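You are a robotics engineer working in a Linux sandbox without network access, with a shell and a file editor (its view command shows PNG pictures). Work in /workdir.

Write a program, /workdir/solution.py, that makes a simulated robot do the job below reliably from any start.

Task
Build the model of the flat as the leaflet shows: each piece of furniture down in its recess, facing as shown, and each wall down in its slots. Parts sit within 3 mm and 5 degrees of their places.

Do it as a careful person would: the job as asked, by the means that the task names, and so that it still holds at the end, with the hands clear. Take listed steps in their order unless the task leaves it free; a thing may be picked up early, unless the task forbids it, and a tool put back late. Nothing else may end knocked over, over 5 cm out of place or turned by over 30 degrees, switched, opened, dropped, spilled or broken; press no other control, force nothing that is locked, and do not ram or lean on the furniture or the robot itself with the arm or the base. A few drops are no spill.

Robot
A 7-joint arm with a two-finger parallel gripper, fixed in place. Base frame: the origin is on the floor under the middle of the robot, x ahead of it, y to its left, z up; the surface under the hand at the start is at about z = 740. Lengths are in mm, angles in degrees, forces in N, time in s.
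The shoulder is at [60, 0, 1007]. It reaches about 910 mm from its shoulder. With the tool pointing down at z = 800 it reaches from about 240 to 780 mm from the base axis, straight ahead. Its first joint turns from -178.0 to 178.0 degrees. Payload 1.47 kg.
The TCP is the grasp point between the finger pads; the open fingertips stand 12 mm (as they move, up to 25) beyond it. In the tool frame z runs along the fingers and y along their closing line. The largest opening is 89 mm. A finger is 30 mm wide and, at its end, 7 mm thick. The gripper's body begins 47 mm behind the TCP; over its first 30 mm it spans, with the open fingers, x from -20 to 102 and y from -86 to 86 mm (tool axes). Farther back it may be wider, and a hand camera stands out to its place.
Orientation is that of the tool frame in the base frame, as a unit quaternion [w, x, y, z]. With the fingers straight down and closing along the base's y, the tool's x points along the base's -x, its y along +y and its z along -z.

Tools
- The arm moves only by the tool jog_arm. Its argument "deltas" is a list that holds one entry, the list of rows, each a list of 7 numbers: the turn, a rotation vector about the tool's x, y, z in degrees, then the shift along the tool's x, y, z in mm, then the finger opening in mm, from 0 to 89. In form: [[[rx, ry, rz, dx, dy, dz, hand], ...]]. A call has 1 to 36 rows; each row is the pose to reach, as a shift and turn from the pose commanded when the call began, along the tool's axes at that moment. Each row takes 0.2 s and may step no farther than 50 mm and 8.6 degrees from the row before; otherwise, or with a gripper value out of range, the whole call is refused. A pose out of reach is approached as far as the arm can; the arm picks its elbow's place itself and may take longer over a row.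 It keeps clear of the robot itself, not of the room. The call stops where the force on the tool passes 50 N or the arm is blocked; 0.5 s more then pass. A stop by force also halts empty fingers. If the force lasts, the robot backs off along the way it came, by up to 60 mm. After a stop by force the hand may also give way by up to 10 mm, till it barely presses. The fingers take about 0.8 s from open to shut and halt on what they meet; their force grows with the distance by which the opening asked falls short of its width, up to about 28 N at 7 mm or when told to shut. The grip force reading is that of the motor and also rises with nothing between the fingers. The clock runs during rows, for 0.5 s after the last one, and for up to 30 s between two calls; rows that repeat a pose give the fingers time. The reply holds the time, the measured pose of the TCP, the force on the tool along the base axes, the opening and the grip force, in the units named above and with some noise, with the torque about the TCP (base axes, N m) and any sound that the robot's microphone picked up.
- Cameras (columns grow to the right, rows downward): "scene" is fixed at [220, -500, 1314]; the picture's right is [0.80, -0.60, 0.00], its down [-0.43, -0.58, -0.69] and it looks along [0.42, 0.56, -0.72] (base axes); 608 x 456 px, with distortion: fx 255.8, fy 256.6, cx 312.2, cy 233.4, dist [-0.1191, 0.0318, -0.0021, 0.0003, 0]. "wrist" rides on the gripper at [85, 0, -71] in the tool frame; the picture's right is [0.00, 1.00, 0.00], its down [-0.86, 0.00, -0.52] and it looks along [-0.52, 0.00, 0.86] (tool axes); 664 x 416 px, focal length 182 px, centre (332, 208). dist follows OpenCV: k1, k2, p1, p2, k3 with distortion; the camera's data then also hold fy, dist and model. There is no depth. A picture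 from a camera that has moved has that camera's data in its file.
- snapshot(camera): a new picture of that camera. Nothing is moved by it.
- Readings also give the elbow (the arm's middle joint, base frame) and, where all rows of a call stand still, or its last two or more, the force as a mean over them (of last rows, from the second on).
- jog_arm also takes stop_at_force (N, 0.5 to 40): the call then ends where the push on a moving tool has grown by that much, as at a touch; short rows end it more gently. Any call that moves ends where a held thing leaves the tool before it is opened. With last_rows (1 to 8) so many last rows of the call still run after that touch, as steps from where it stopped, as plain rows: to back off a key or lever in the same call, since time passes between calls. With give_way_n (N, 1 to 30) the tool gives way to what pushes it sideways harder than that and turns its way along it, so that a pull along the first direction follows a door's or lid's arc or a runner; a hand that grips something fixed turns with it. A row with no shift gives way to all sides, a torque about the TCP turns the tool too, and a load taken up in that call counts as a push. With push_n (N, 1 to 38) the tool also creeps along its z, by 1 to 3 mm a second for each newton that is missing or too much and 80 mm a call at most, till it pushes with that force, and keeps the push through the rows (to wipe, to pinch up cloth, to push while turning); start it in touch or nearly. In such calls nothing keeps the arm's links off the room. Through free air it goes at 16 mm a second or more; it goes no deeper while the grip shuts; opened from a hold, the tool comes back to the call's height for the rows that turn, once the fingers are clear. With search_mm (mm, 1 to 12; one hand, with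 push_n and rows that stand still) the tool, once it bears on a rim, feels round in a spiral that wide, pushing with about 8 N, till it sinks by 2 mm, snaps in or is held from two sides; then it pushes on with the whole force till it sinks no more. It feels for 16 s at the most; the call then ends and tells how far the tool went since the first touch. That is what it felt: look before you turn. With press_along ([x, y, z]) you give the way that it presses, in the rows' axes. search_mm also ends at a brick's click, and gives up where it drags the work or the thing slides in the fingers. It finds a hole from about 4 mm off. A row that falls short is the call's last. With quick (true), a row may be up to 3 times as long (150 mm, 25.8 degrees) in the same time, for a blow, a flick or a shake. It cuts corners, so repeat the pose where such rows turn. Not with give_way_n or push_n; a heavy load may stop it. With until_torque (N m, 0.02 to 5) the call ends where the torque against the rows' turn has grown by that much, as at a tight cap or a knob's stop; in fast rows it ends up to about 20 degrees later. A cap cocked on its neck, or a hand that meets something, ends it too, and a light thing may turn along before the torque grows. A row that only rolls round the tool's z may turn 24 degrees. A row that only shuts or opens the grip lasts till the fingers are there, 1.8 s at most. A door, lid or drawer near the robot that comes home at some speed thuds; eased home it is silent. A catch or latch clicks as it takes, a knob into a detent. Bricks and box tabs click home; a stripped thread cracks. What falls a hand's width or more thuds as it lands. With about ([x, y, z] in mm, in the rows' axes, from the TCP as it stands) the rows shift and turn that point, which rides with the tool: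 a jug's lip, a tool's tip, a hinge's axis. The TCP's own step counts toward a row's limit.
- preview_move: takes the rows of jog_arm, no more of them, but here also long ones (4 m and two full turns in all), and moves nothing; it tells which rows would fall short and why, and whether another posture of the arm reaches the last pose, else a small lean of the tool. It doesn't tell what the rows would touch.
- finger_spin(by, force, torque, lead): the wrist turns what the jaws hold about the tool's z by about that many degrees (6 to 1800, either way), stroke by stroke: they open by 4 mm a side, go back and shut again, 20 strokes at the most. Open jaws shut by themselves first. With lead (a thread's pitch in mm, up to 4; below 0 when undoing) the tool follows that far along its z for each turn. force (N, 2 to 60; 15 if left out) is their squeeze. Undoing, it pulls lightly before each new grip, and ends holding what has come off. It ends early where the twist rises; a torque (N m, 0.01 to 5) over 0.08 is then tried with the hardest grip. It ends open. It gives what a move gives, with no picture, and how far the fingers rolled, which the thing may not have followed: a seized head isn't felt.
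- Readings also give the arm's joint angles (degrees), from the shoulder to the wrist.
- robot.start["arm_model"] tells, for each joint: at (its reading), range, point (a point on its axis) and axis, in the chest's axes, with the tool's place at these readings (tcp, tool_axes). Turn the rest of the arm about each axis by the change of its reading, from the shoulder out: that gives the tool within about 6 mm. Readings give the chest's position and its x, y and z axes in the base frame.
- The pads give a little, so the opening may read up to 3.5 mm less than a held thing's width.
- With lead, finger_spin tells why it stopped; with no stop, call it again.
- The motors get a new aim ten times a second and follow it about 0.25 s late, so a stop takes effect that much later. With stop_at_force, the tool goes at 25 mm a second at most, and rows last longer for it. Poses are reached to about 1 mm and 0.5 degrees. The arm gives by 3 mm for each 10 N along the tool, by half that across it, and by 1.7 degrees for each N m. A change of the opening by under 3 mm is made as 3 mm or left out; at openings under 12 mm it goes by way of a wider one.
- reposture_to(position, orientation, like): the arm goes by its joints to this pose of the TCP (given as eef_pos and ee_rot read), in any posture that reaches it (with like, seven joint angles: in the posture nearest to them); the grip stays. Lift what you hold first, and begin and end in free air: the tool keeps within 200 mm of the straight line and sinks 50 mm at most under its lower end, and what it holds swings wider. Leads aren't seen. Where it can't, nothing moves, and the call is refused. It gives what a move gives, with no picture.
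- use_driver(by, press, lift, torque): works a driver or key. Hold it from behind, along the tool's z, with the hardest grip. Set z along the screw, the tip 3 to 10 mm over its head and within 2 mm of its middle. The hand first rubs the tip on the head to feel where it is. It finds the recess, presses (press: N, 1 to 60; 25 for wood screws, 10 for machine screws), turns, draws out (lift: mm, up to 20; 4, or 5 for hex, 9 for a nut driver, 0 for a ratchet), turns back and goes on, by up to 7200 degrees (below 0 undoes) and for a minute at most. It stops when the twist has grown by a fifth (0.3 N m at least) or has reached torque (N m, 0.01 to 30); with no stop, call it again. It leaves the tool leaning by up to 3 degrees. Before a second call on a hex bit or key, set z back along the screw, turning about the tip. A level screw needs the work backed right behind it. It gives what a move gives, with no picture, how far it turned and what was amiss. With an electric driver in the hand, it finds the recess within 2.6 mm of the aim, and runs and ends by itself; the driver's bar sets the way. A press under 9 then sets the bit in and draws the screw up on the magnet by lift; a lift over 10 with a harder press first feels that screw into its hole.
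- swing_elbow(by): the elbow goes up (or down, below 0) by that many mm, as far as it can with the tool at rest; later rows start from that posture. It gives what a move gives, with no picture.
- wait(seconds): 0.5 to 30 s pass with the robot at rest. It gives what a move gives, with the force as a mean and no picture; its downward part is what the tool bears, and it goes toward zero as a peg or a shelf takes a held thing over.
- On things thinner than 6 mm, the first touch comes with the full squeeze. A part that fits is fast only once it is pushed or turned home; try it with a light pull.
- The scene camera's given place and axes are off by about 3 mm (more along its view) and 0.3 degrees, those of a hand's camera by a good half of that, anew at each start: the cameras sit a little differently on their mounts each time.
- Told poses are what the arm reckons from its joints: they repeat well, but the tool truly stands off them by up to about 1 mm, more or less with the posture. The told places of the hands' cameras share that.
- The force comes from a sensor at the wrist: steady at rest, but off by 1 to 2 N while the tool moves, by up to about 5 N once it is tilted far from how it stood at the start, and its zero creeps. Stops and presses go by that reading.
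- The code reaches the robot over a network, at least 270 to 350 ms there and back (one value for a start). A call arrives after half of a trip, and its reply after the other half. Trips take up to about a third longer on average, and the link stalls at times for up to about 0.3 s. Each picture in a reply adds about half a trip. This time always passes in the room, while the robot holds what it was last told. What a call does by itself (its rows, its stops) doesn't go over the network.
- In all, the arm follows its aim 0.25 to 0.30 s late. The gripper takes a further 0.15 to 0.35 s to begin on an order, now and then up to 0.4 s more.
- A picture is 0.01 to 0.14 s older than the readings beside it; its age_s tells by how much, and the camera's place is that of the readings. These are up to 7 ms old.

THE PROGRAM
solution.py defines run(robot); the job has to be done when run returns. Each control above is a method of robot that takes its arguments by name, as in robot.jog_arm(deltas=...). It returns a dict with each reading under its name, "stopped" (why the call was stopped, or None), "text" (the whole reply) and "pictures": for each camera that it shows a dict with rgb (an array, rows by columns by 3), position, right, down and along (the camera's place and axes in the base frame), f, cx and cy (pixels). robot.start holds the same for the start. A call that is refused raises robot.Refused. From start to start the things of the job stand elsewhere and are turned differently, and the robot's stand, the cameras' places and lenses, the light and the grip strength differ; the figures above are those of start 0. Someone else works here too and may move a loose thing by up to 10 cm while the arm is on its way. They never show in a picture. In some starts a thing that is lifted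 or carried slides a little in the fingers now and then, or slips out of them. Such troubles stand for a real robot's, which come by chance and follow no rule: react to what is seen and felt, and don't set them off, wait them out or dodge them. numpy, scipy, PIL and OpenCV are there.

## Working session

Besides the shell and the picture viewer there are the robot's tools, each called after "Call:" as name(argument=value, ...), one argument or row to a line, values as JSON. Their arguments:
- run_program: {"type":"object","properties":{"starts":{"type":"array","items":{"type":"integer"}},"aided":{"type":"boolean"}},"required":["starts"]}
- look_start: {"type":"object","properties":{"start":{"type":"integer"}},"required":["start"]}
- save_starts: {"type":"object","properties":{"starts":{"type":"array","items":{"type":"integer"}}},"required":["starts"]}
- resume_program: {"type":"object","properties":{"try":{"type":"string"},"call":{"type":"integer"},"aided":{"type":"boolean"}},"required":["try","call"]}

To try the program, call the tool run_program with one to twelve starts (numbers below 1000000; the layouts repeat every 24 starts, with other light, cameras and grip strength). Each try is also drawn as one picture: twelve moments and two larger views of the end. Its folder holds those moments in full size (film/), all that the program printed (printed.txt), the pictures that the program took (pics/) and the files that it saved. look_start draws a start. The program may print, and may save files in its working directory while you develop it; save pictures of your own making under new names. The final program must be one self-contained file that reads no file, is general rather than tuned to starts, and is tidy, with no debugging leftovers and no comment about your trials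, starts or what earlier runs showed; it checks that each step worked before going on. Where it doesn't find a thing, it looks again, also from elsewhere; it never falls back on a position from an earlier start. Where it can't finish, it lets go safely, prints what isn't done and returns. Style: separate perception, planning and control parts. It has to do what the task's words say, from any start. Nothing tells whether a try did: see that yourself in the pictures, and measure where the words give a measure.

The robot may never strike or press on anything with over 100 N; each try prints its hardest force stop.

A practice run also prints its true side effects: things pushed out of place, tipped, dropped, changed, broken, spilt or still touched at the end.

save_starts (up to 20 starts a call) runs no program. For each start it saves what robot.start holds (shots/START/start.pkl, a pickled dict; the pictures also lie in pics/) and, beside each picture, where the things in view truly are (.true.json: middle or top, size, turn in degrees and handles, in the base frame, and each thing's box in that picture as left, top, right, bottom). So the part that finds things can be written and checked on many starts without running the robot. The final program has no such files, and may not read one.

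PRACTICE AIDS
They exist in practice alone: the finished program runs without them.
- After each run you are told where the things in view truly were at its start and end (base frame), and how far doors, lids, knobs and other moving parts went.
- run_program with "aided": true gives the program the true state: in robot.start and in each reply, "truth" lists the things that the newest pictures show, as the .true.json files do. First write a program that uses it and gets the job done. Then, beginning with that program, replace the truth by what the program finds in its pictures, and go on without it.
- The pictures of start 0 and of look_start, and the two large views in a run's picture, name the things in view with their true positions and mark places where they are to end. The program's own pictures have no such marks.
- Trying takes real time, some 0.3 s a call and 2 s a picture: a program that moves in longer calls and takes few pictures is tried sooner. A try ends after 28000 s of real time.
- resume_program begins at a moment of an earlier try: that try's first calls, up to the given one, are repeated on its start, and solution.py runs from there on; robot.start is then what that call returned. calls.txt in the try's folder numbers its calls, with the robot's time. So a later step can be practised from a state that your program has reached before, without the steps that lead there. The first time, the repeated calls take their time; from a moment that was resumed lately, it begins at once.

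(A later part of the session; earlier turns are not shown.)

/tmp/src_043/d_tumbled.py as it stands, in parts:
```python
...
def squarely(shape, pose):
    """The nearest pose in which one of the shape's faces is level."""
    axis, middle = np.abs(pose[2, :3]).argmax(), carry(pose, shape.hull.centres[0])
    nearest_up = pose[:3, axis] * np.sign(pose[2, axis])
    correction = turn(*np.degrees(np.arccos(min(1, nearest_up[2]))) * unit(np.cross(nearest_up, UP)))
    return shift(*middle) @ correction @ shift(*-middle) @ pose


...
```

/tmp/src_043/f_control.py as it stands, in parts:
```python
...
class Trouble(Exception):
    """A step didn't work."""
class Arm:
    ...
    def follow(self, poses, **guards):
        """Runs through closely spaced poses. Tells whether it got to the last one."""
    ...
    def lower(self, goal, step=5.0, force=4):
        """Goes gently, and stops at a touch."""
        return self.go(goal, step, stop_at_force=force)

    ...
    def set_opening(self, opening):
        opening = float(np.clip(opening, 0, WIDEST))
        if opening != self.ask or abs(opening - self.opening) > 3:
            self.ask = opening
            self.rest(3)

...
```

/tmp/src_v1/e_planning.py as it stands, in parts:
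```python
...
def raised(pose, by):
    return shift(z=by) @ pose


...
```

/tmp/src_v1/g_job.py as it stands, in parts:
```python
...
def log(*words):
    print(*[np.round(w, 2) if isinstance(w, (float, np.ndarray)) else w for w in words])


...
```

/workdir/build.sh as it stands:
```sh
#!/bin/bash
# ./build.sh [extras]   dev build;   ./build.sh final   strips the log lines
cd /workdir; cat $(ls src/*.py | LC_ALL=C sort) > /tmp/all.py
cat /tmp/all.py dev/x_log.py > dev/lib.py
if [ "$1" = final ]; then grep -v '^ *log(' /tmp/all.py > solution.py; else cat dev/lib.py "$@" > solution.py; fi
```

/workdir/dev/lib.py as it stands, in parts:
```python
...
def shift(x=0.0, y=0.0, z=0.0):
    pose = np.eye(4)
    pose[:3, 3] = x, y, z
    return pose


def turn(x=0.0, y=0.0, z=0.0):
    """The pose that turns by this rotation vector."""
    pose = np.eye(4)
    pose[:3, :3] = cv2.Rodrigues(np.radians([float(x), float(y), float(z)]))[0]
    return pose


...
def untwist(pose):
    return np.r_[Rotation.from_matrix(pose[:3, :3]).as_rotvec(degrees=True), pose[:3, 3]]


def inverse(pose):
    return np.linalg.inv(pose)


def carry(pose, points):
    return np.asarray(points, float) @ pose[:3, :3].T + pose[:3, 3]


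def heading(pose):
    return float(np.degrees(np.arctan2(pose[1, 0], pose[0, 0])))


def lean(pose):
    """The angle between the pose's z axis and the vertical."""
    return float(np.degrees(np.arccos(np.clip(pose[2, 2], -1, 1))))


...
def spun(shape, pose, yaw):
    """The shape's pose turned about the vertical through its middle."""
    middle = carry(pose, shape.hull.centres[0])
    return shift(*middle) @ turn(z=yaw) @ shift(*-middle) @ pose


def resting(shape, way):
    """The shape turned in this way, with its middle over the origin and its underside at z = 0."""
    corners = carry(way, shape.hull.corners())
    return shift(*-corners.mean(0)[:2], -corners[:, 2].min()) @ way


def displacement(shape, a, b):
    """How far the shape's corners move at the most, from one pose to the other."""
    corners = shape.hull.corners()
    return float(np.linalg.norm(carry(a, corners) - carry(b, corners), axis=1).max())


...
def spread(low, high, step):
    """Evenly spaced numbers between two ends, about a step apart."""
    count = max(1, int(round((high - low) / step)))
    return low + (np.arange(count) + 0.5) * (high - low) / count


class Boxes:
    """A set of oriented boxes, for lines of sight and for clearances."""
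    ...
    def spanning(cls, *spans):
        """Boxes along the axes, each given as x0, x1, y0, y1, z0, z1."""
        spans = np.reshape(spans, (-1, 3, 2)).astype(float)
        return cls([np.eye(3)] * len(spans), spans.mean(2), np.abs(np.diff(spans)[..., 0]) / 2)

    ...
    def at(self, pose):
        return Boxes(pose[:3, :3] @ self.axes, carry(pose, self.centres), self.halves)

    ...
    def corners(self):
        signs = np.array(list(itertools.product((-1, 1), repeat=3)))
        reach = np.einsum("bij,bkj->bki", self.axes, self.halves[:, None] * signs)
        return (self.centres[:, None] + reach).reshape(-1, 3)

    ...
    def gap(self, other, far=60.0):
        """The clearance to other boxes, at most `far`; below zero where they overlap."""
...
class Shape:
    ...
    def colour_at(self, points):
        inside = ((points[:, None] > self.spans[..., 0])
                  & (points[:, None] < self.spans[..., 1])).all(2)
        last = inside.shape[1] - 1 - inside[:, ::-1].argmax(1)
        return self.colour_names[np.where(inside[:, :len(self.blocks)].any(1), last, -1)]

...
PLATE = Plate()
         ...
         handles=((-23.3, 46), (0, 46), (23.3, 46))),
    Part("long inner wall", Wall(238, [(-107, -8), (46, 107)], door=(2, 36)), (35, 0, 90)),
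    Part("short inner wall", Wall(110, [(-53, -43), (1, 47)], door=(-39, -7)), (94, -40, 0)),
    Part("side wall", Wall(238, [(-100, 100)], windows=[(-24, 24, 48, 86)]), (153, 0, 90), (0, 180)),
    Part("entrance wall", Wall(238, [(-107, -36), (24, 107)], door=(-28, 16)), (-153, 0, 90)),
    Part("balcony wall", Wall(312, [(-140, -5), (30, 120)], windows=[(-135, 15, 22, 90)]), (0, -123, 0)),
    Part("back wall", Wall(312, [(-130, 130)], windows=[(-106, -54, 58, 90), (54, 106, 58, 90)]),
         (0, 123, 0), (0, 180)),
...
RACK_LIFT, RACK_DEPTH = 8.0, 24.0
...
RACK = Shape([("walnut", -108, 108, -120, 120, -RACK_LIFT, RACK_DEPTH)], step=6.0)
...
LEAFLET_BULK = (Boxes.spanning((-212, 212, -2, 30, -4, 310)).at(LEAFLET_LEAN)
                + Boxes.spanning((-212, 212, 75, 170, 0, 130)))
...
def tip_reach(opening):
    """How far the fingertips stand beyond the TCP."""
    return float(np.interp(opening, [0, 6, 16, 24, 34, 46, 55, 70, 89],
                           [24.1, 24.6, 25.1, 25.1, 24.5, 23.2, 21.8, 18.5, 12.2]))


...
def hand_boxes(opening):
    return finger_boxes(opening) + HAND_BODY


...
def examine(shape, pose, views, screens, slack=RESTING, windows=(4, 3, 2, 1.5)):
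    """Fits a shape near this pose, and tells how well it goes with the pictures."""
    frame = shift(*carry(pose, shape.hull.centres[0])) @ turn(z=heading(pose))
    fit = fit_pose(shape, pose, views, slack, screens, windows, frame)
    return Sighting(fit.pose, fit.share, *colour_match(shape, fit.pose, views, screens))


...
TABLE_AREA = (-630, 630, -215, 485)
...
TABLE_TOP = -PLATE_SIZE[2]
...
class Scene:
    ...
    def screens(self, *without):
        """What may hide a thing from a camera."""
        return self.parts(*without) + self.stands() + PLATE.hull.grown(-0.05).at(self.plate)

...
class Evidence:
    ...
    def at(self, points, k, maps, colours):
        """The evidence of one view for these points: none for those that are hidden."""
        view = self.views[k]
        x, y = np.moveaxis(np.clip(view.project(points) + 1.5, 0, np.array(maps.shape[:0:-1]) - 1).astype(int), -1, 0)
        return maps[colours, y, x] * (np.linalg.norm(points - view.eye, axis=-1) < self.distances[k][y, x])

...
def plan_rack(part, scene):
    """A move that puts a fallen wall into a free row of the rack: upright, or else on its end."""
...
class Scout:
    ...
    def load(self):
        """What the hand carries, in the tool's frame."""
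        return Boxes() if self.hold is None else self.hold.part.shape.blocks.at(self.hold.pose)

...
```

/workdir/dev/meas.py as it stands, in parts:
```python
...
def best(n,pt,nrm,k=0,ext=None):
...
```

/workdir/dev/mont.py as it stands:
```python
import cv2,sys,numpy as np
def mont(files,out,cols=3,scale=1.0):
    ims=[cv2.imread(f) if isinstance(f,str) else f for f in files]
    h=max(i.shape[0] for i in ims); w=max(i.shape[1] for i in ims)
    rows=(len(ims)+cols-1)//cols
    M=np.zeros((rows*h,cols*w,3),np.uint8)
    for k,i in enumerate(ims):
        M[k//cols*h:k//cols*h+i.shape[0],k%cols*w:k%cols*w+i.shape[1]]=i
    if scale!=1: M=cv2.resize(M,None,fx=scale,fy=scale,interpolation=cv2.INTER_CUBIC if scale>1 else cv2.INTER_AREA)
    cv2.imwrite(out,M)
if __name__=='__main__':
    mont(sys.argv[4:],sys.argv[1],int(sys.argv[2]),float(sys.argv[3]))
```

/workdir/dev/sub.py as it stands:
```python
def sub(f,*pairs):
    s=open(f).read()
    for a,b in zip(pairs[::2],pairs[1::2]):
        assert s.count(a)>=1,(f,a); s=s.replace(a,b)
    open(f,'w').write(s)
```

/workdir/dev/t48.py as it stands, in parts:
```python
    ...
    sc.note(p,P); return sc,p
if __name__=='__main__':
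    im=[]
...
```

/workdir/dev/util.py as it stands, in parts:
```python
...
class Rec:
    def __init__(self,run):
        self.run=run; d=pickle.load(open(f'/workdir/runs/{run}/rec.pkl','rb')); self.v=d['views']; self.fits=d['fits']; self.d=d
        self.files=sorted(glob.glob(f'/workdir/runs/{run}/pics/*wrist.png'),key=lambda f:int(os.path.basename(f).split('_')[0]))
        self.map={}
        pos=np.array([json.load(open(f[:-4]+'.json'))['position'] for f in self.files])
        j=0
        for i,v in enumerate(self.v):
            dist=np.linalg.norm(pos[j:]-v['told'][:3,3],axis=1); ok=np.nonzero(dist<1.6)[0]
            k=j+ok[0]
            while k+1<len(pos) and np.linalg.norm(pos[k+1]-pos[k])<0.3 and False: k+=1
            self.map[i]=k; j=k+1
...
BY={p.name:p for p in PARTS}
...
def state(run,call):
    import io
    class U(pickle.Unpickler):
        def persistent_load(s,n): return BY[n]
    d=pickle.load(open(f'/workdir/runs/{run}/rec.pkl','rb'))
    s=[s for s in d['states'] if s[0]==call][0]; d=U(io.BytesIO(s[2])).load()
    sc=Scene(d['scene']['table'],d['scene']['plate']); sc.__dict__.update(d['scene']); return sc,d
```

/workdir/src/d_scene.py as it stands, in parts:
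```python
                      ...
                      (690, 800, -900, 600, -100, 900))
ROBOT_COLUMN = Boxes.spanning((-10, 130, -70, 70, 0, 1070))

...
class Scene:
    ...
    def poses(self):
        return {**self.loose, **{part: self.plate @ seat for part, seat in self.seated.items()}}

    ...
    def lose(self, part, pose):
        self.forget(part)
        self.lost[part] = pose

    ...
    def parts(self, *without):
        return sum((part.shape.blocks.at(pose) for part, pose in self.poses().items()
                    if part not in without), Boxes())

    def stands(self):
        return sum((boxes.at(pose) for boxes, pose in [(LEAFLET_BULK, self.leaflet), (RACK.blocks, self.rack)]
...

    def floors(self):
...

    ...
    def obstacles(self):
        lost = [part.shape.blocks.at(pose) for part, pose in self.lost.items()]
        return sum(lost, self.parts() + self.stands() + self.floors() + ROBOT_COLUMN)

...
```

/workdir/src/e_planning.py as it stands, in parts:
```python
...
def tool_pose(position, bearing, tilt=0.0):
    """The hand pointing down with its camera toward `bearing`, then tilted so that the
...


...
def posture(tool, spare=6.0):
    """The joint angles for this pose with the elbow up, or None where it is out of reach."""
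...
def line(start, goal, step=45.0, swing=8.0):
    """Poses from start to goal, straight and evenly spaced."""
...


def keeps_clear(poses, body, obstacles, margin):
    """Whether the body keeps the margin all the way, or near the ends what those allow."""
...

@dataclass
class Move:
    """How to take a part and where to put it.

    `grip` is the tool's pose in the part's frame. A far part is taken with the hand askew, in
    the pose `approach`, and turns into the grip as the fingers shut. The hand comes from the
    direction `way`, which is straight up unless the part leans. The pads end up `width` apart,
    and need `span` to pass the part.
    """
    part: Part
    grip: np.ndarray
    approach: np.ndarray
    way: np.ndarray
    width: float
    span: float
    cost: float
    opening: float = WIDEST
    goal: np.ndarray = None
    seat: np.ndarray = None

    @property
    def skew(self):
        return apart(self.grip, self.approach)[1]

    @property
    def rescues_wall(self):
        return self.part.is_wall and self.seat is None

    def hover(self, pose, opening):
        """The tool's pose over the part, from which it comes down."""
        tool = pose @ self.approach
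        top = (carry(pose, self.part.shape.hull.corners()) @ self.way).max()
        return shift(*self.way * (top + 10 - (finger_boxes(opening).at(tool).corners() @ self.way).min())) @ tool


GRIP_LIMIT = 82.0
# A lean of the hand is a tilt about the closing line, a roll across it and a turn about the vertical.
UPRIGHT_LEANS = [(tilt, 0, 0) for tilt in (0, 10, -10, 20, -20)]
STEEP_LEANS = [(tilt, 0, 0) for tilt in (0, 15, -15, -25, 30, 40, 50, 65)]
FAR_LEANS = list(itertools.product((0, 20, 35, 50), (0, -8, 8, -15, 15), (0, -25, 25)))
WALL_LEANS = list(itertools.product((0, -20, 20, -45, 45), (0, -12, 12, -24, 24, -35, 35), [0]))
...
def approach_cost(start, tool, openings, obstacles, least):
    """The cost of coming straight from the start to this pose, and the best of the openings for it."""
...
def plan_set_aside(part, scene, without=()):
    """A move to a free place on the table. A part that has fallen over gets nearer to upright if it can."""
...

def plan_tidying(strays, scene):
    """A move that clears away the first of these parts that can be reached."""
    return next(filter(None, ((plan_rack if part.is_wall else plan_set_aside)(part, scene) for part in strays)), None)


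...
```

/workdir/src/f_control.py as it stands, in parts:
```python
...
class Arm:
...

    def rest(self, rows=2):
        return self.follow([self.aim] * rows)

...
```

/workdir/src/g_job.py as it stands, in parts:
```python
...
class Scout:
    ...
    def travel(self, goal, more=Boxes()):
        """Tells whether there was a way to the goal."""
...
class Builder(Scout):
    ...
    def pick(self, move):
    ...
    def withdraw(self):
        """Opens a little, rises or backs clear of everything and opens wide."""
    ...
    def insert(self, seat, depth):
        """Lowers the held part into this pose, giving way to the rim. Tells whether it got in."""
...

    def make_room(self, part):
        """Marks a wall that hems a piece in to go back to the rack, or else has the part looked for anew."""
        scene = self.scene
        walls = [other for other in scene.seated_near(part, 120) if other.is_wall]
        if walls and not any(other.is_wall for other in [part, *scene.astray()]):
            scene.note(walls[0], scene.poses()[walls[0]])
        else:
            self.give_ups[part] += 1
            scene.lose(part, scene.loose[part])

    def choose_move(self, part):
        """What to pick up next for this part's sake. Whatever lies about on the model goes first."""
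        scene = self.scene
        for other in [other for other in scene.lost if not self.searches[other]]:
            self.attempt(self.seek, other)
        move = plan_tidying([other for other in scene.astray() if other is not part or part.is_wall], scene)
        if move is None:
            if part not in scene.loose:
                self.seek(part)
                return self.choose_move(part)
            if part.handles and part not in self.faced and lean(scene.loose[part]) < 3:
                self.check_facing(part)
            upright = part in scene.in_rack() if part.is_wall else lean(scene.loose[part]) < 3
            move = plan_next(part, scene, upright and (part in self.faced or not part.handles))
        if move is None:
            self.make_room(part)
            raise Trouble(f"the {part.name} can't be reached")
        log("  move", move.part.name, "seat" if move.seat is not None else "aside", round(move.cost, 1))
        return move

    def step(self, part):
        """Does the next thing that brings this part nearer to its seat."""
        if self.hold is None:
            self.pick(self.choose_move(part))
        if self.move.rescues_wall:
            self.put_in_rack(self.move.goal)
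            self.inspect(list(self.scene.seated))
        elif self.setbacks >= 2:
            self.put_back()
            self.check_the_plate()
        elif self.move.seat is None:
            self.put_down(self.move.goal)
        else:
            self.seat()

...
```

View /tmp/a.png

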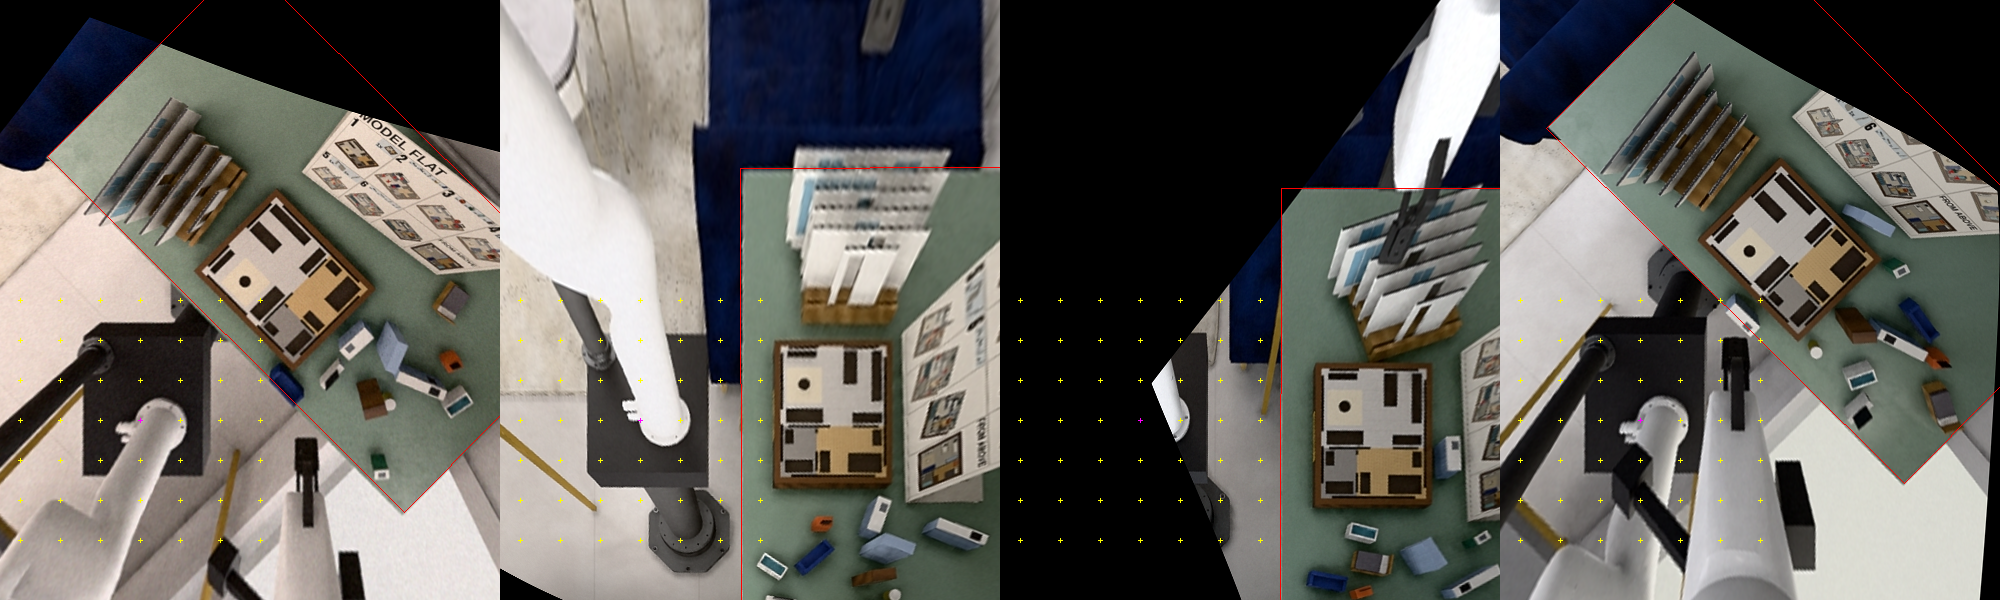

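```bash
cd /workdir; cat src/d_tumbled.py; cat dev/x_dropw.py /tmp/res.py /tmp/o.py | cut -c1-220
```

```text
# ======================================================================================
# Perception: parts that have fallen, by their outlines against the table and the plate
# ======================================================================================

HALF_PLATE = np.divide(PLATE_SIZE[:2], 2)
FLAT_WAYS = (np.eye(4), turn(x=90), turn(x=-90), turn(y=90), turn(y=-90), turn(x=180))
FLIPS = (np.eye(4), turn(x=180), turn(y=180), turn(z=180))


def see_flooring(views, plate):
    """The tones of the empty plate's top at 2 mm a pixel: the lowest and the highest round each place."""
    x, y = np.meshgrid(*[np.arange(-half, half + 1, 2) for half in HALF_PLATE])
    points = carry(plate, np.dstack([x, y, 0 * x]))
    seen = np.array([view.sees(points.reshape(-1, 3), Boxes()).reshape(x.shape) for view in views])
    tones = np.array([read_pixels(view.tones, view.project(points)) for view in views])
    tones[~seen & seen.any(0)] = np.nan
    return np.array([spread_out(np.nanmedian(tones, axis=0), np.ones((5, 5))) for spread_out in (cv2.erode, cv2.dilate)])


def in_any_light(tones, colours):
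    """How well the tones go with any of the colours, lit or shaded."""
    return np.max([likeness(tones, colour, shaded) for colour in set(colours) for shaded in (False, True)], axis=0)


def evidence_for(part, colours, view, scene):
    """For each colour and pixel: up to 1 where it shows a part of that colour rather than what
    should be there, and down to -1 where it shows the bare table or plate."""
    tones = cv2.GaussianBlur(view.tones, (0, 0), 0.7)
    on_table, on_plate = view.meets(scene.table, TABLE_TOP), view.meets(scene.plate, 0)
    table = ((on_table > np.add(TABLE_AREA[::2], 5)) & (on_table < np.add(TABLE_AREA[1::2], -5))).all(2)
    plate = (np.abs(on_plate) < HALF_PLATE - 2).all(2)
    low, high = (read_pixels(bound, (on_plate + HALF_PLATE) / 2) for bound in scene.flooring)
    miss = np.maximum(low - tones, 0) / [0.1, 0.15, 0.6] + np.maximum(tones - high, 0) / [0.1, 0.15, 0.3]
    usual = np.where(plate, 1 / (1 + (miss ** 2).sum(2) ** 2 / 50),
                     np.maximum(likeness(tones, "table"), likeness(tones, "shadow")))
    things = [(other.shape.boxes_of(colour).at(pose), [colour], True) for other, pose in scene.poses().items()
              if other is not part for colour in set(other.shape.face_colours)]
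    things += [(PLATE.hull.at(scene.plate), ["brown"], ~plate)]
    things += [] if scene.rack is None else [(RACK.blocks.at(scene.rack), ["walnut", "oak"], True)]
    bare = (table | plate) & ~view.covered(LEAFLET_BULK.grown(5).at(scene.leaflet))
    usual[~bare] = 1
    for boxes, its_colours, where in things:
        there = view.covered(boxes.grown(3)) & where
        usual[there] = np.maximum(usual[there], in_any_light(tones[there], its_colours))
        bare &= ~there
    own = np.array([in_any_light(tones, [colour]) for colour in colours])
    evidence = np.where(bare, (1 - usual) * (0.4 + 0.6 * own) - usual * (1 - own),
                        0.7 * (1 - usual) * own - 0.7 * usual * (1 - own))
    return np.pad(np.float32(evidence * ~view.covered(view.hand)), [(0, 0), (1, 1), (1, 1)])


def relief(part, scene):
    """The height of all that is known besides the part, over the table at 2 mm a pixel."""
    boxes = scene.parts(part) + PLATE.hull.at(raised(scene.plate, -3))
    boxes += Boxes() if scene.rack is None else RACK.blocks.at(scene.rack)
    heights = np.full(np.diff(WHOLE_TABLE)[::-2] // 2, TABLE_TOP, np.float32)
    for corners in sorted(boxes.at(inverse(scene.table)).corners().reshape(-1, 8, 3), key=lambda box: box[:, 2].max()):
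        outline = cv2.convexHull(np.int32((corners[:, :2] - WHOLE_TABLE[::2]) / 2 + 0.5))
        cv2.fillConvexPoly(heights, outline, float(np.sort(corners[:, 2])[4]))
    return cv2.erode(heights, np.ones((3, 3)))


class Evidence:
    """What some views tell for a part or against it, in any pose."""

    def __init__(self, part, views, scene):
        self.shape, self.scene, self.views, self.relief = part.shape, scene, views, relief(part, scene)
        shape, self.random = part.shape, np.random.default_rng(0)
        some = self.random.permutation(len(shape.face_points))[:300]
        colours, self.colours = np.unique(shape.face_colours[some], return_inverse=True)
        self.maps = [evidence_for(part, colours, view, scene) for view in views]
        self.distances = [np.pad(view.distances(scene.screens(part).grown(1)), 1) + 5 for view in views]
        self.points = shape.face_points[some] - shape.hull.centres[0]
        self.ways = unit(self.random.normal(size=(400, 3)))
        self.shown = np.array([~shape.blocks.grown(-0.05).hide(shape.face_points[some], 1e5 * way)
                               * np.maximum(shape.face_normals[some] @ way, 0) for way in self.ways])

    def at(self, points, k, maps, colours):
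        """The evidence of one view for these points: none for those that are hidden."""
        view = self.views[k]
        x, y = np.moveaxis(np.clip(view.project(points) + 1.5, 0, np.array(maps.shape[:0:-1]) - 1).astype(int), -1, 0)
        return maps[colours, y, x] * (np.linalg.norm(points - view.eye, axis=-1) < self.distances[k][y, x])

    def places(self, area, count):
        """The points in an area round which the views agree best that the part is there."""
        cell = 5
        x, y = np.meshgrid(np.arange(*area[:2], cell), np.arange(*area[2:], cell))
        layers = [carry(self.scene.table, np.dstack([x, y, 0 * x + z])) for z in range(-25, 90, cell)]
        pictures, votes = [maps.max(0, keepdims=True) for maps in self.maps], np.zeros((len(layers), *x.shape))
        for layer, points in zip(votes, layers):
            each = np.array([self.at(points, k, picture, 0) for k, picture in enumerate(pictures)])
            layer += np.maximum(0, (each + 2 * np.minimum(each, 0)).sum(0) / (1 + np.abs(each).sum(0)))
        votes, size = ndimage.gaussian_filter(votes, 8 / cell, mode="constant"), int(self.shape.size.max() / cell)
        peaks = np.argwhere((votes == ndimage.maximum_filter(votes, (50, 2 * size, 2 * size))) & (votes > 0.08))
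        peaks = sorted(peaks, key=lambda peak: -votes[tuple(peak)])[:count]
        log("   places", [(round(votes[z, y, x], 2), *np.round(layers[z][y, x]).tolist()) for z, y, x in peaks])
        return [layers[z][y, x] for z, y, x in peaks]

    def clearances(self, points):
        """How far each of these points is over the things that are known to be there."""
        local = carry(inverse(self.scene.table), points)
        return local[..., 2] - read_pixels(self.relief, (local[..., :2] - WHOLE_TABLE[::2]) / 2)

    def score(self, axes, middles):
        """The mean evidence on the part's faces, for many poses at once."""
        points, total = self.points @ axes.transpose(0, 2, 1) + middles[:, None], 0
        for k, view in enumerate(self.views):
            shown = self.shown[(((view.eye - middles)[:, None] @ axes)[:, 0] @ self.ways.T).argmax(1)]
            total += (self.at(points, k, self.maps[k], self.colours) * shown).mean(1) * 4 / len(self.views)
        return total + 0.1 * np.clip(self.clearances(points), -15, 0).mean(1)

    def poses(self, point, way, count=2):
        """Poses near the point and about this way up that the evidence speaks for, no two alike:
        the best of many random ones, each improved by ever smaller random steps."""
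        shape, random, many = self.shape, self.random, 2000
        yaws, tilts = random.uniform(0, 360, (many, 1)) * UP, random.normal(0, 22, (many, 3)) * (random.random((many, 1)) < 0.6)
        axes = (Rotation.from_rotvec(tilts, degrees=True) * Rotation.from_rotvec(yaws, degrees=True)).as_matrix() @ way[:3, :3]
        middles = point + random.normal(0, 10, (many, 3)) - (axes @ random.choice(self.points, many)[..., None])[..., 0]
        middles[:, 2] -= self.clearances(self.points @ axes.transpose(0, 2, 1) + middles[:, None]).min(1)
        scores = self.score(axes, middles)
        for k, step in enumerate(np.geomspace(12, 1.5, 110)):
            keep = np.argsort(-scores)[:max(20, 150 - 3 * k)]
            axes, middles, scores = axes[keep], middles[keep], scores[keep]
            moves = step * random.normal(size=(len(keep), 6)) * (random.random((len(keep), 6)) < 0.4)
            trial = Rotation.from_rotvec(moves[:, :3], degrees=True).as_matrix() @ axes, middles + 0.5 * moves[:, 3:]
            new = self.score(*trial)
            better = (new > scores) & (trial[0][:, 2] @ way[2, :3] > 0.55)
            axes[better], middles[better], scores[better] = trial[0][better], trial[1][better], new[better]
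        poses = []
        for k in np.argsort(-scores):
            pose = np.r_[np.c_[axes[k], middles[k]], [[0, 0, 0, 1]]] @ shift(*-shape.hull.centres[0])
            if len(poses) < count and all(displacement(shape, pose, other) > 7 for other in poses):
                poses.append(pose)
        return poses

    def of(self, pose):
        return self.score(pose[None, :3, :3], carry(pose, self.shape.hull.centres))[0]


def squarely(shape, pose):
    """The nearest pose in which one of the shape's faces is level."""
    axis, middle = np.abs(pose[2, :3]).argmax(), carry(pose, shape.hull.centres[0])
    nearest_up = pose[:3, axis] * np.sign(pose[2, axis])
    correction = turn(*np.degrees(np.arccos(min(1, nearest_up[2]))) * unit(np.cross(nearest_up, UP)))
    return shift(*middle) @ correction @ shift(*-middle) @ pose


def spot_fallen(part, point, last_pose, views, scene):
    """A sighting of a part that lies anyhow near the point, or None."""
    shape, evidence, screens = part.shape, Evidence(part, views, scene), scene.screens(part)
    middle = shift(*shape.hull.centres[0])

    def best_of(poses):
        found = [examine(shape, pose, views, screens, TOPPLED, (7, 5, 3, 2, 1.5)) for pose in poses]
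        return max(found, key=lambda sighting: sighting.score + 0.5 * evidence.of(sighting.pose))

    poses = [last_pose] + [pose for way in FLAT_WAYS for pose in evidence.poses(point, way)]
    best = best_of(poses + [squarely(shape, pose) for pose in poses])
    for changes in (FLIPS, [np.eye(4), *map(twist, 4 * np.r_[np.eye(6), -np.eye(6)])]):
        best = best_of([best.pose @ middle @ change @ inverse(middle) for change in changes])
        log("   fallen", best.edges, best.colours, evidence.of(best.pose), round(lean(best.pose)))
    pose = squarely(shape, best.pose)
    underside = carry(inverse(scene.table) @ pose, shape.hull.corners())[:, 2].min()
    flat = examine(shape, raised(pose, TABLE_TOP - underside), views, screens)
    best = flat if flat.edges > best.edges - 0.08 and displacement(shape, flat.pose, best.pose) < 8 else best
    return best if best.edges > 0.55 and best.colours > 0.35 and evidence.of(best.pose) > 0.1 else None


# ---- development: let go of a wall somewhere on its real route, to practise finding it again
_seat, _dropped = Builder.seat, []
def _seat2(self):
    arm, scene, part, seat = self.arm, self.scene, self.move.part, self.move.seat
    if _dropped or not part.is_wall or part.name not in globals().get("_WHICH", part.name):
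        return _seat(self)
    _dropped.append(part)
    side, height = way_in(part, seat, scene)
    goal = scene.plate @ shift(*side, part.depth + height) @ seat @ inverse(self.hold.pose)
    legs = route(arm.aim, arm.joints, goal, hand_boxes(arm.opening) + self.load(), scene.obstacles())
    f = globals().get("_F", {}).get(_RESUME_CALL) or np.random.default_rng(int(__import__("os").getpid() * 7 + _time.time_ns() % 100003)).uniform(0.1, 0.95)
    for straight, pose in legs:
        if straight:
            arm.go(pose)
        else:
            arm.reposture(tool_at(arm.joints + f * (posture(pose) - arm.joints))); break
    log("  DROP", part.name, round(f, 3), untwist(inverse(scene.plate) @ arm.pose @ self.hold.pose))
    ask = arm.ask
    try:
        arm.set_opening(arm.opening + 8)
    except Trouble:
        pass
    arm.set_opening(ask)
    raise Trouble("dropped on purpose")
Builder.seat = _seat2
if globals().get("_ONLY_LOOK"):
    def _seek2(self, part):
        x, y, _ = carry(inverse(self.scene.table), self.scene.lost[part][:3, 3])
        self.look_down_on([(x - 50, y + 30), (x + 50, y - 50)], 290)
        p = carry(self.scene.table, [x, y, 60])
        for yaw in (30, 150, 270): self.look_at(p[None], 270, from_side((self.scene.table @ turn(z=yaw))[:3, 0], 35))
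        raise _Enough()
    Builder.seek = _seek2
def _build_w(self):
    self.survey()
    first = next(p for p in WALLS if p not in self.scene.seated)
    self.install(PARTS[:PARTS.index(first) + 1])
Builder.build = _build_w

_ALL = "/Td6WFoAAATm1rRGAgAhARYAAAB0L+Wj5HQu7/9dAEABDm4sGgzI2xDqA+odBoO8CXAp9Q4PBTcHquoG+9Mn5IRtfTGOmebHU2pcLRBVioFAwRaxU/rvUktHFG1lDSjkFiYK8wdgF0E0cLkLnxYzSFTwM7aMqcAer8ijOv14ErqP/2o+mLjkbshGcgBHHDGyw59DEqvaKJ1miWRGm9DK
_run3 = run
def run(robot):
    global _RESUME, _RESUME_CALL
    import lzma, base64
    S = pickle.loads(lzma.decompress(base64.b64decode(_ALL)))
    _RESUME_CALL, b = S[min(S, key=lambda t: abs(t - robot.start["time"]))]
    _RESUME = base64.b64encode(b)
    _run3(robot)
_F = {353: 0.63, 407: 0.15, 459: 0.59, 486: 0.67, 428: 0.81, 454: 0.79, 480: 0.82, 531: 0.93}
_LIMIT = 1000
```

```bash
cd /workdir; cat > dev/t52.py <<'E'
from util import *
def wall_state(run,name):
    R=pickle.load(open(f'runs/{run}/rec.pkl','rb'))
    return state(run,[s[0] for s in R['states'] if s[1]==name][0])[0]
if __name__=='__main__':
  for run in ['049_start85','049_start81','049_start83']:
    for name in ['back wall','short inner wall']:
        sc=wall_state(run,name); part=BY[name]; print(run,name,untwist(sc.table)[2:5])
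        for x in (-540,-400,-250):
            out=[]
            for yaw in (0,90,180,270):
                rest=turn(z=yaw)@resting(part.shape,turn(x=90))
                ext=-carry(rest,part.shape.hull.corners())[:,1].min(); wy=carry(rest,part.shape.weight_point)[1]
                pose=sc.table@shift(x,TABLE_AREA[2]+max(22-wy,ext-75),TABLE_TOP)@rest
                if part.shape.hull.at(pose).gap(sc.screens(part),5)<2: out.append('  hit  '); continue
                s2=replace(sc,loose={**sc.loose,part:pose}); t=time.time(); m=plan_rack(part,s2)
                out.append(f"{'none' if m is None else '%4.1f/%d'%(m.cost,lean(m.goal))}({time.time()-t:.0f}s)")
            print('  ',x,*out,flush=True)
E
timeout 570 python3 dev/t52.py
```

```text
049_start85 back wall [-44.9  366.27 366.58]
   -540  6.7/0(3s)  6.3/0(3s)  9.6/90(9s)  6.3/0(3s)
   -400  6.7/0(3s)   hit    9.6/90(10s)   hit  
   -250   hit     hit    9.6/90(10s)   hit  
049_start85 short inner wall [-44.9  366.27 366.58]
   -540  7.3/0(3s)  6.5/90(13s) none(13s)  7.4/89(9s)
   -400  7.3/0(3s)  6.5/90(15s) 22.5/90(16s)   hit  
   -250  7.3/0(3s) 15.3/0(8s) 13.9/90(13s) 13.0/0(4s)
049_start81 back wall [-90.13 568.12 -50.5 ]
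   -540  6.7/0(3s) 26.5/0(15s) none(20s)  8.0/89(22s)
   -400  6.7/0(3s)   hit   20.8/89(18s)   hit  
   -250  6.7/0(3s)   hit   14.6/89(13s)   hit  
049_start81 short inner wall [-90.13 568.12 -50.5 ]
   -540  7.3/0(3s)  6.5/89(12s) none(15s)  7.4/90(9s)
   -400  7.3/0(3s) 34.4/0(12s) 20.4/89(16s) 18.0/0(6s)
   -250  7.3/0(3s) 15.0/0(8s) 14.7/89(14s) 15.0/0(5s)
049_start83 back wall [-90.15 518.16  99.84]
   -540  6.7/0(3s)  6.3/0(3s)  6.4/90(9s)  6.3/0(3s)
   -400  6.7/0(3s)   hit    6.4/90(9s)   hit  
   -250  6.7/0(3s)   hit    6.4/90(10s)   hit  
049_start83 short inner wall [-90.15 518.16  99.84]
   -540  7.3/0(3s)  8.7/0(3s)  8.1/90(9s)  9.8/0(3s)
   -400  7.3/0(3s)  8.7/0(3s)  8.1/90(10s)  9.6/0(3s)
   -250  7.3/0(3s)  8.7/0(3s)  8.1/90(10s)  9.6/0(3s)
```

```bash
cd /workdir; cp -r src /tmp/src_049; cat dev/sub.py; python3 - <<'E'
import sys; sys.path.insert(0,'dev')
from sub import sub
sub('src/d_tumbled.py','''def spot_fallen(part''','''def laid_flat(shape, pose, scene):
    """The nearest pose in which the shape rests squarely on the table."""
    pose = squarely(shape, pose)
    return raised(pose, TABLE_TOP - carry(inverse(scene.table) @ pose, shape.hull.corners())[:, 2].min())


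def spot_fallen(part''','''    pose = squarely(shape, best.pose)
    underside = carry(inverse(scene.table) @ pose, shape.hull.corners())[:, 2].min()
    flat = examine(shape, raised(pose, TABLE_TOP - underside), views, screens)
''','''    flat = examine(shape, laid_flat(shape, best.pose, scene), views, screens)
''')
sub('src/d_scene.py','''ROBOT_COLUMN = Boxes.spanning((-10, 130, -70, 70, 0, 1070))''',
'''ROBOT_BODY = Boxes.spanning((-10, 130, -70, 70, 0, 1070), (-140, 175, -140, 220, 0, 740), (-135, -75, 135, 195, 0, 1500))''',
'self.floors() + ROBOT_COLUMN)','self.floors() + ROBOT_BODY)')
sub('src/e_planning.py','''def plan_tidying(strays, scene):
    """A move that clears away the first of these parts that can be reached."""
    return next(filter(None, ((plan_rack if part.is_wall else plan_set_aside)(part, scene) for part in strays)), None)
''','''@dataclass
class Drag:
    """How a lying wall is drawn along under the fingertips: the tool's poses, from the one in
    which it touches, and the wall's pose at the end."""
    part: Part
    stops: list
    goal: np.ndarray


DRAG_OPENING = 60.0
FINGERTIPS = [(x, y, tip_reach(DRAG_OPENING)) for x in (-10, 10) for y in (-33, 33)]


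def presses(part, pose, obstacles):
    """The tool's poses in which both fingertips bear on a lying wall, the best first."""
    found = []
    for offset, yaw, tilt in itertools.product((0, -25, 25, -50, 50, -75, 75), range(0, 360, 90), (0, 15, 30)):
        spot = carry(pose, [offset, part.shape.high[1] * np.sign(pose[2, 1]), 56])
        tool = tool_pose(spot, heading(pose) + yaw, tilt) @ shift(z=-tip_reach(DRAG_OPENING))
        tips = carry(inverse(pose) @ tool, FINGERTIPS)
        if (part.shape.colour_at(tips * [1, 0, 1]) != "").all():
            cost, _ = approach_cost(raised(tool, 40), tool, [DRAG_OPENING], obstacles, 3)
            found.append((cost + abs(offset) / 25 + tilt / 10 + abs(tips[0, 1] - tips[1, 1]) / 3, tool))
    return [tool for cost, tool in sorted(found, key=lambda option: option[0]) if cost < np.inf]


def overhangs(shape, flat, scene):
    """Poses in which a flat wall stands out over the table's near edge without tipping, the nearest first."""
    start, goals = inverse(scene.table) @ flat, []
    for x, yaw in itertools.product(spread(TABLE_AREA[0] + 60, TABLE_AREA[1] - 60, 35), range(0, 360, 90)):
        pose = spun(shape, start, yaw - heading(start))
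        middle, front = carry(pose, shape.weight_point), carry(pose, shape.hull.corners())[:, 1].min()
        goals.append(scene.table @ shift(x - middle[0], TABLE_AREA[2] - min(middle[1] - 24, front + 75)) @ pose)
    return sorted(goals, key=lambda goal: displacement(shape, flat, goal))


def drag_ways(part, flat, scene):
    """Ways for a lying wall from its flat pose to the table's edge, each a list of poses. The
    wall may slide off the rack or the plate, but can't climb them."""
    shape, things = part.shape, scene.parts(part) + LEAFLET_BULK.at(scene.leaflet)
    slabs = [RACK.blocks.at(scene.rack), PLATE.hull.at(scene.plate)]
    propped = displacement(shape, flat, scene.loose[part]) > 12
    body = Boxes.spanning((shape.low[0], shape.high[0], -40, 40, shape.low[2], shape.high[2]))

    def in_the_way(pose):
        return sum((slab for slab in slabs if not propped or body.at(pose).gap(slab, 1) > 0), things)

    def is_clear(start, goal):
        obstacles = in_the_way(start)
        return (body.at(goal).gap(obstacles, 6) > 5
                and keeps_clear([start] + line(start, goal, 12, 4), body, obstacles, 5))

    def stays_on_table(pose):
        middle = carry(inverse(scene.table) @ pose, shape.weight_point)
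        return middle[0] > TABLE_AREA[0] + 50 and middle[1] > TABLE_AREA[2] + 50

    if body.at(flat).gap(things, 1) < -5:
        return
    steps = sorted(itertools.product(range(-200, 201, 40), repeat=2), key=lambda step: np.hypot(*step))[1:]
    stops = [shift(*step) @ flat for step in np.array(steps) @ (turn(z=heading(flat)))[:2, :2].T]
    stops = [flat] + [stop for stop in stops if stays_on_table(stop) and is_clear(flat, stop)]
    for goal in overhangs(shape, flat, scene):
        if body.at(goal).gap(sum(slabs, things), 6) > 5:
            stop = next((stop for stop in stops if is_clear(stop, goal)), None)
            if stop is not None:
                yield [flat, stop, goal]


def plan_drag(part, scene):
    """A drag that brings a lying wall to where it can be taken by its faces."""
    pose, things = scene.loose[part], scene.parts(part) + LEAFLET_BULK.at(scene.leaflet) + ROBOT_BODY
    if abs(pose[2, 1]) < 0.8:
        return None
    flat, touches = laid_flat(part.shape, pose, scene), presses(part, pose, things)

    def can_follow(stops):
        path = stops[:1] + line(*stops[:2], 15, 5) + line(*stops[1:], 15, 5)
        postures = [posture(tool) for tool in path]
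        sunk = carry(flat - pose, part.shape.weight_point)[2]
        return (all(angles is not None for angles in postures) and np.abs(np.diff(postures, axis=0)).max() < 30
                and carry(inverse(scene.table) @ stops[-1], FINGERTIPS)[:, 1].min() > TABLE_AREA[2] + 8
                and keeps_clear(path[:1] + [raised(tool, sunk) for tool in path[4:]], hand_boxes(DRAG_OPENING), things, 4))

    def drags():
        for way in drag_ways(part, flat, scene):
            stops = next(filter(can_follow, ([stop @ inverse(flat) @ tool for stop in way] for tool in touches)), None)
            if stops:
                yield Drag(part, stops, way[-1])

    for drag in itertools.islice(drags(), 10):
        move = plan_rack(part, replace(scene, loose={**scene.loose, part: drag.goal}))
        if move and move.cost < 18:
            return drag
    return None


def plan_tidying(strays, scene):
    """A move that clears away the first of these parts that can be reached."""
    moves = (plan_rack(part, scene) or plan_drag(part, scene) if part.is_wall else plan_set_aside(part, scene)
             for part in strays)
    return next(filter(None, moves), None)
''')
sub('src/f_control.py','''    def rest(self, rows=2):''','''    def wipe(self, stops, push):
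        """Goes slowly from stop to stop, pressing along the fingers, and ends at the height that it finds."""
        path = [pose for a, b in zip(stops, stops[1:]) for pose in line(a, b, 6, 2)]
        start = self.aim @ inverse(stops[0])
        done = self.follow([start @ pose for pose in stops[:1] * 3 + path + stops[-1:] * 2], push_n=push)
        self.aim = self.pose
        return done

    def rest(self, rows=2):''')
sub('src/g_job.py','''    def make_room(self, part):''','''    def drag(self, drag):
        """Draws a lying wall along under the fingertips. It is looked for anew afterwards."""
        arm, scene, part, touch = self.arm, self.scene, drag.part, drag.stops[0]
        arm.set_opening(DRAG_OPENING)
        scene.lose(part, scene.loose[part])
        if not (self.travel(raised(touch, 40)) and arm.lower(raised(touch, 15))):
            raise Trouble(f"there is no way to the {part.name}")
        if arm.lower(raised(touch, -5), 1.5, 3):
            raise Trouble(f"the {part.name} isn't under the fingers")
        log("  touch", (arm.pose - touch)[2, 3], arm.force)
        if arm.wipe(drag.stops, 7):
            scene.lose(part, drag.goal)
        log("  dragged", (arm.pose - drag.stops[-1])[:3, 3], arm.force, arm.text[:300])
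        self.withdraw()

    def make_room(self, part):''','''        log("  move", move.part.name, "seat" if move.seat is not None else "aside", round(move.cost, 1))
''','''        log("  move", move.part.name, *(["drag aside"] if isinstance(move, Drag) else ["seat" if move.seat is not None else "aside", round(move.cost, 1)]))
''','''        if self.hold is None:
            self.pick(self.choose_move(part))
''','''        if self.hold is None:
            move = self.choose_move(part)
            if isinstance(move, Drag):
                self.drag(move)
                return
            self.pick(move)
''')
E
grep -n ROBOT_COLUMN src/*.py; ./build.sh dev/x_rec.py
cat > dev/t53.py <<'E'
from t52 import *
import sys
def top(sc,part,d,title):
    im=np.full((330,420,3),255,np.uint8); T=inverse(sc.table)
    px=lambda P:np.int32(np.c_[(P[:,0]+700)/2,(330-P[:,1])/2])
    def poly(b,col):
        for c in b.at(T).corners().reshape(-1,8,3): cv2.polylines(im,[cv2.convexHull(px(c))],True,col,1)
    poly(sc.floors(),(0,120,0)); poly(sc.parts(part),(0,0,0)); poly(sc.stands(),(0,80,160)); poly(part.shape.blocks.at(sc.loose[part]),(255,0,0))
    if isinstance(d,Drag):
        poly(part.shape.blocks.at(d.goal),(0,0,255))
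        cv2.polylines(im,[px(carry(T,[s[:3,3] for s in d.stops]))],False,(255,0,255),1)
        for s in d.stops: poly(Boxes.spanning((-15,15,30,37,0,20),(-15,15,-37,-30,0,20),(76,100,-5,5,-70,-60)).at(s),(255,0,255))
    cv2.putText(im,title,(4,322),0,.45,(0,0,0)); return im
def lying(sc,part,kind,rng):
    row=sc.racked[part][1,3]; side=rng.choice([-1,1]); flip=rng.choice([0,180])
    R=sc.rack@shift(rng.uniform(-20,20),0,0)
    flat=turn(z=flip+rng.uniform(-8,8))@resting(part.shape,turn(x=90*side))
    if kind=='behind': return R@shift(0,-120-55-rng.uniform(5,40),-RACK_LIFT)@flat
    if kind=='top': return R@shift(0,rng.uniform(45,80),RACK_DEPTH)@flat
    if kind=='propped': return R@shift(0,-120-40,-RACK_LIFT+17)@turn(x=20)@turn(z=flip)@resting(part.shape,turn(x=90*side))
    if kind=='bridge': return R@shift(0,135,RACK_DEPTH)@flat
if __name__=='__main__':
    rng=np.random.default_rng(int(sys.argv[1])); ims=[]
    for run in sys.argv[2:]:
        for name,kind in [('back wall','behind'),('back wall','propped'),('entrance wall','top'),('long inner wall','bridge')]:
            if kind=='top' and rng.random()<.5: name='balcony wall'
            if kind=='bridge' and rng.random()<.5: name='short inner wall'
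            sc=wall_state(run,name); part=BY[name]; sc.loose[part]=lying(sc,part,kind,rng)
            t=time.time(); d=plan_drag(part,sc); title=f'{run[4:]} {name} {kind} {d is not None} {time.time()-t:.0f}s'; print(title,flush=True)
            ims.append(top(sc,part,d,title))
    cv2.imwrite('/tmp/a.png',np.vstack([np.hstack(ims[i:i+4]) for i in range(0,len(ims),4)]))
E
timeout 560 python3 dev/t53.py 1 049_start85 049_start81 049_start83
```

```text
def sub(f,*pairs):
    s=open(f).read()
    for a,b in zip(pairs[::2],pairs[1::2]):
        assert s.count(a)>=1,(f,a); s=s.replace(a,b)
    open(f,'w').write(s)
start85 back wall behind True 3s
start85 back wall propped True 3s
start85 balcony wall top False 7s
start85 short inner wall bridge False 4s
start81 back wall behind True 38s
start81 back wall propped True 39s
start81 entrance wall top True 9s
start81 short inner wall bridge False 2s
start83 back wall behind True 3s
start83 back wall propped True 3s
start83 balcony wall top False 4s
start83 long inner wall bridge False 0s
```

View /tmp/a.png

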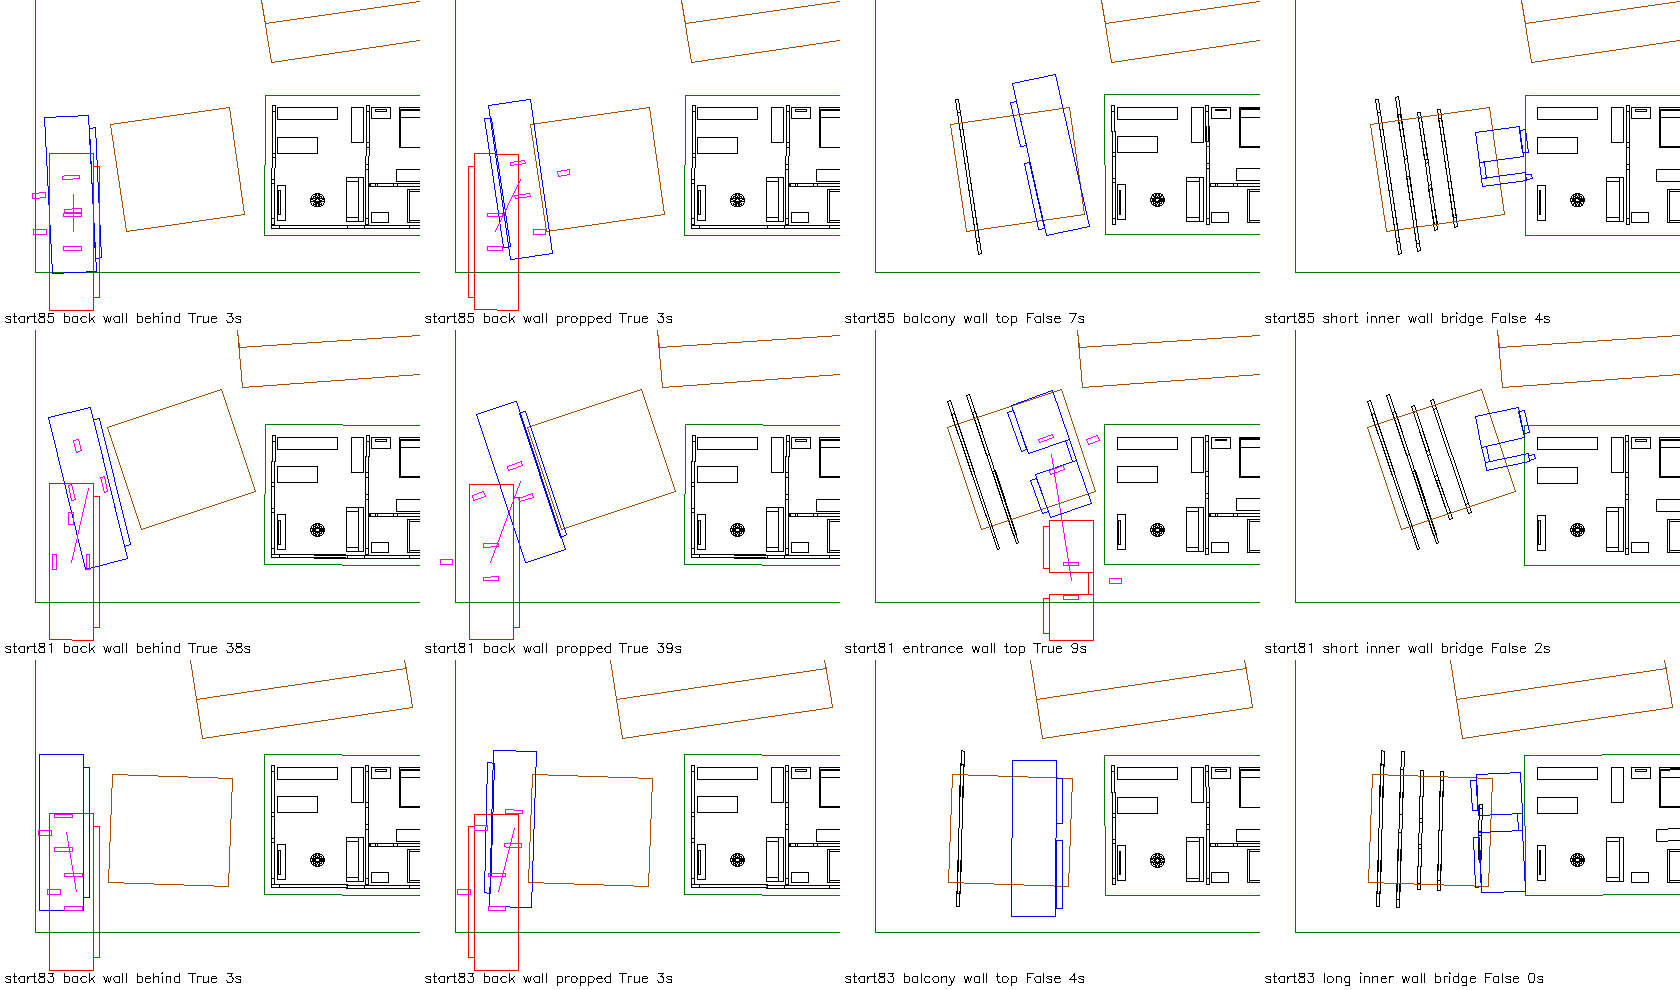

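```bash
cd /workdir; python3 - <<'E'
import sys; sys.path.insert(0,'dev')
from sub import sub
sub('src/e_planning.py','''        if body.at(goal).gap(sum(slabs, things), 6) > 5:
            stop = next((stop for stop in stops if is_clear(stop, goal)), None)
            if stop is not None:
                yield [flat, stop, goal]
''','''        stop = next((stop for stop in stops if is_clear(stop, goal)), None)
        if stop is not None:
            yield [flat, stop, goal]
''')
sub('dev/t53.py',"[('back wall','behind'),('back wall','propped'),('entrance wall','top'),('long inner wall','bridge')]","[('back wall','top'),('entrance wall','top'),('side wall','bridge'),('short inner wall','bridge')]","            if kind=='top' and rng.random()<.5: name='balcony wall'\n            if kind=='bridge' and rng.random()<.5: name='short inner wall'\n","")
E
./build.sh dev/x_rec.py; timeout 560 python3 dev/t53.py 1 049_start85 049_start81 049_start83
```

```text
start85 back wall top True 4s
start85 entrance wall top True 4s
start85 side wall bridge False 0s
start85 short inner wall bridge False 6s
start81 back wall top True 13s
start81 entrance wall top True 10s
start81 side wall bridge False 0s
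start81 short inner wall bridge False 2s
start83 back wall top True 3s
start83 entrance wall top True 3s
start83 side wall bridge True 3s
start83 short inner wall bridge False 3s
```

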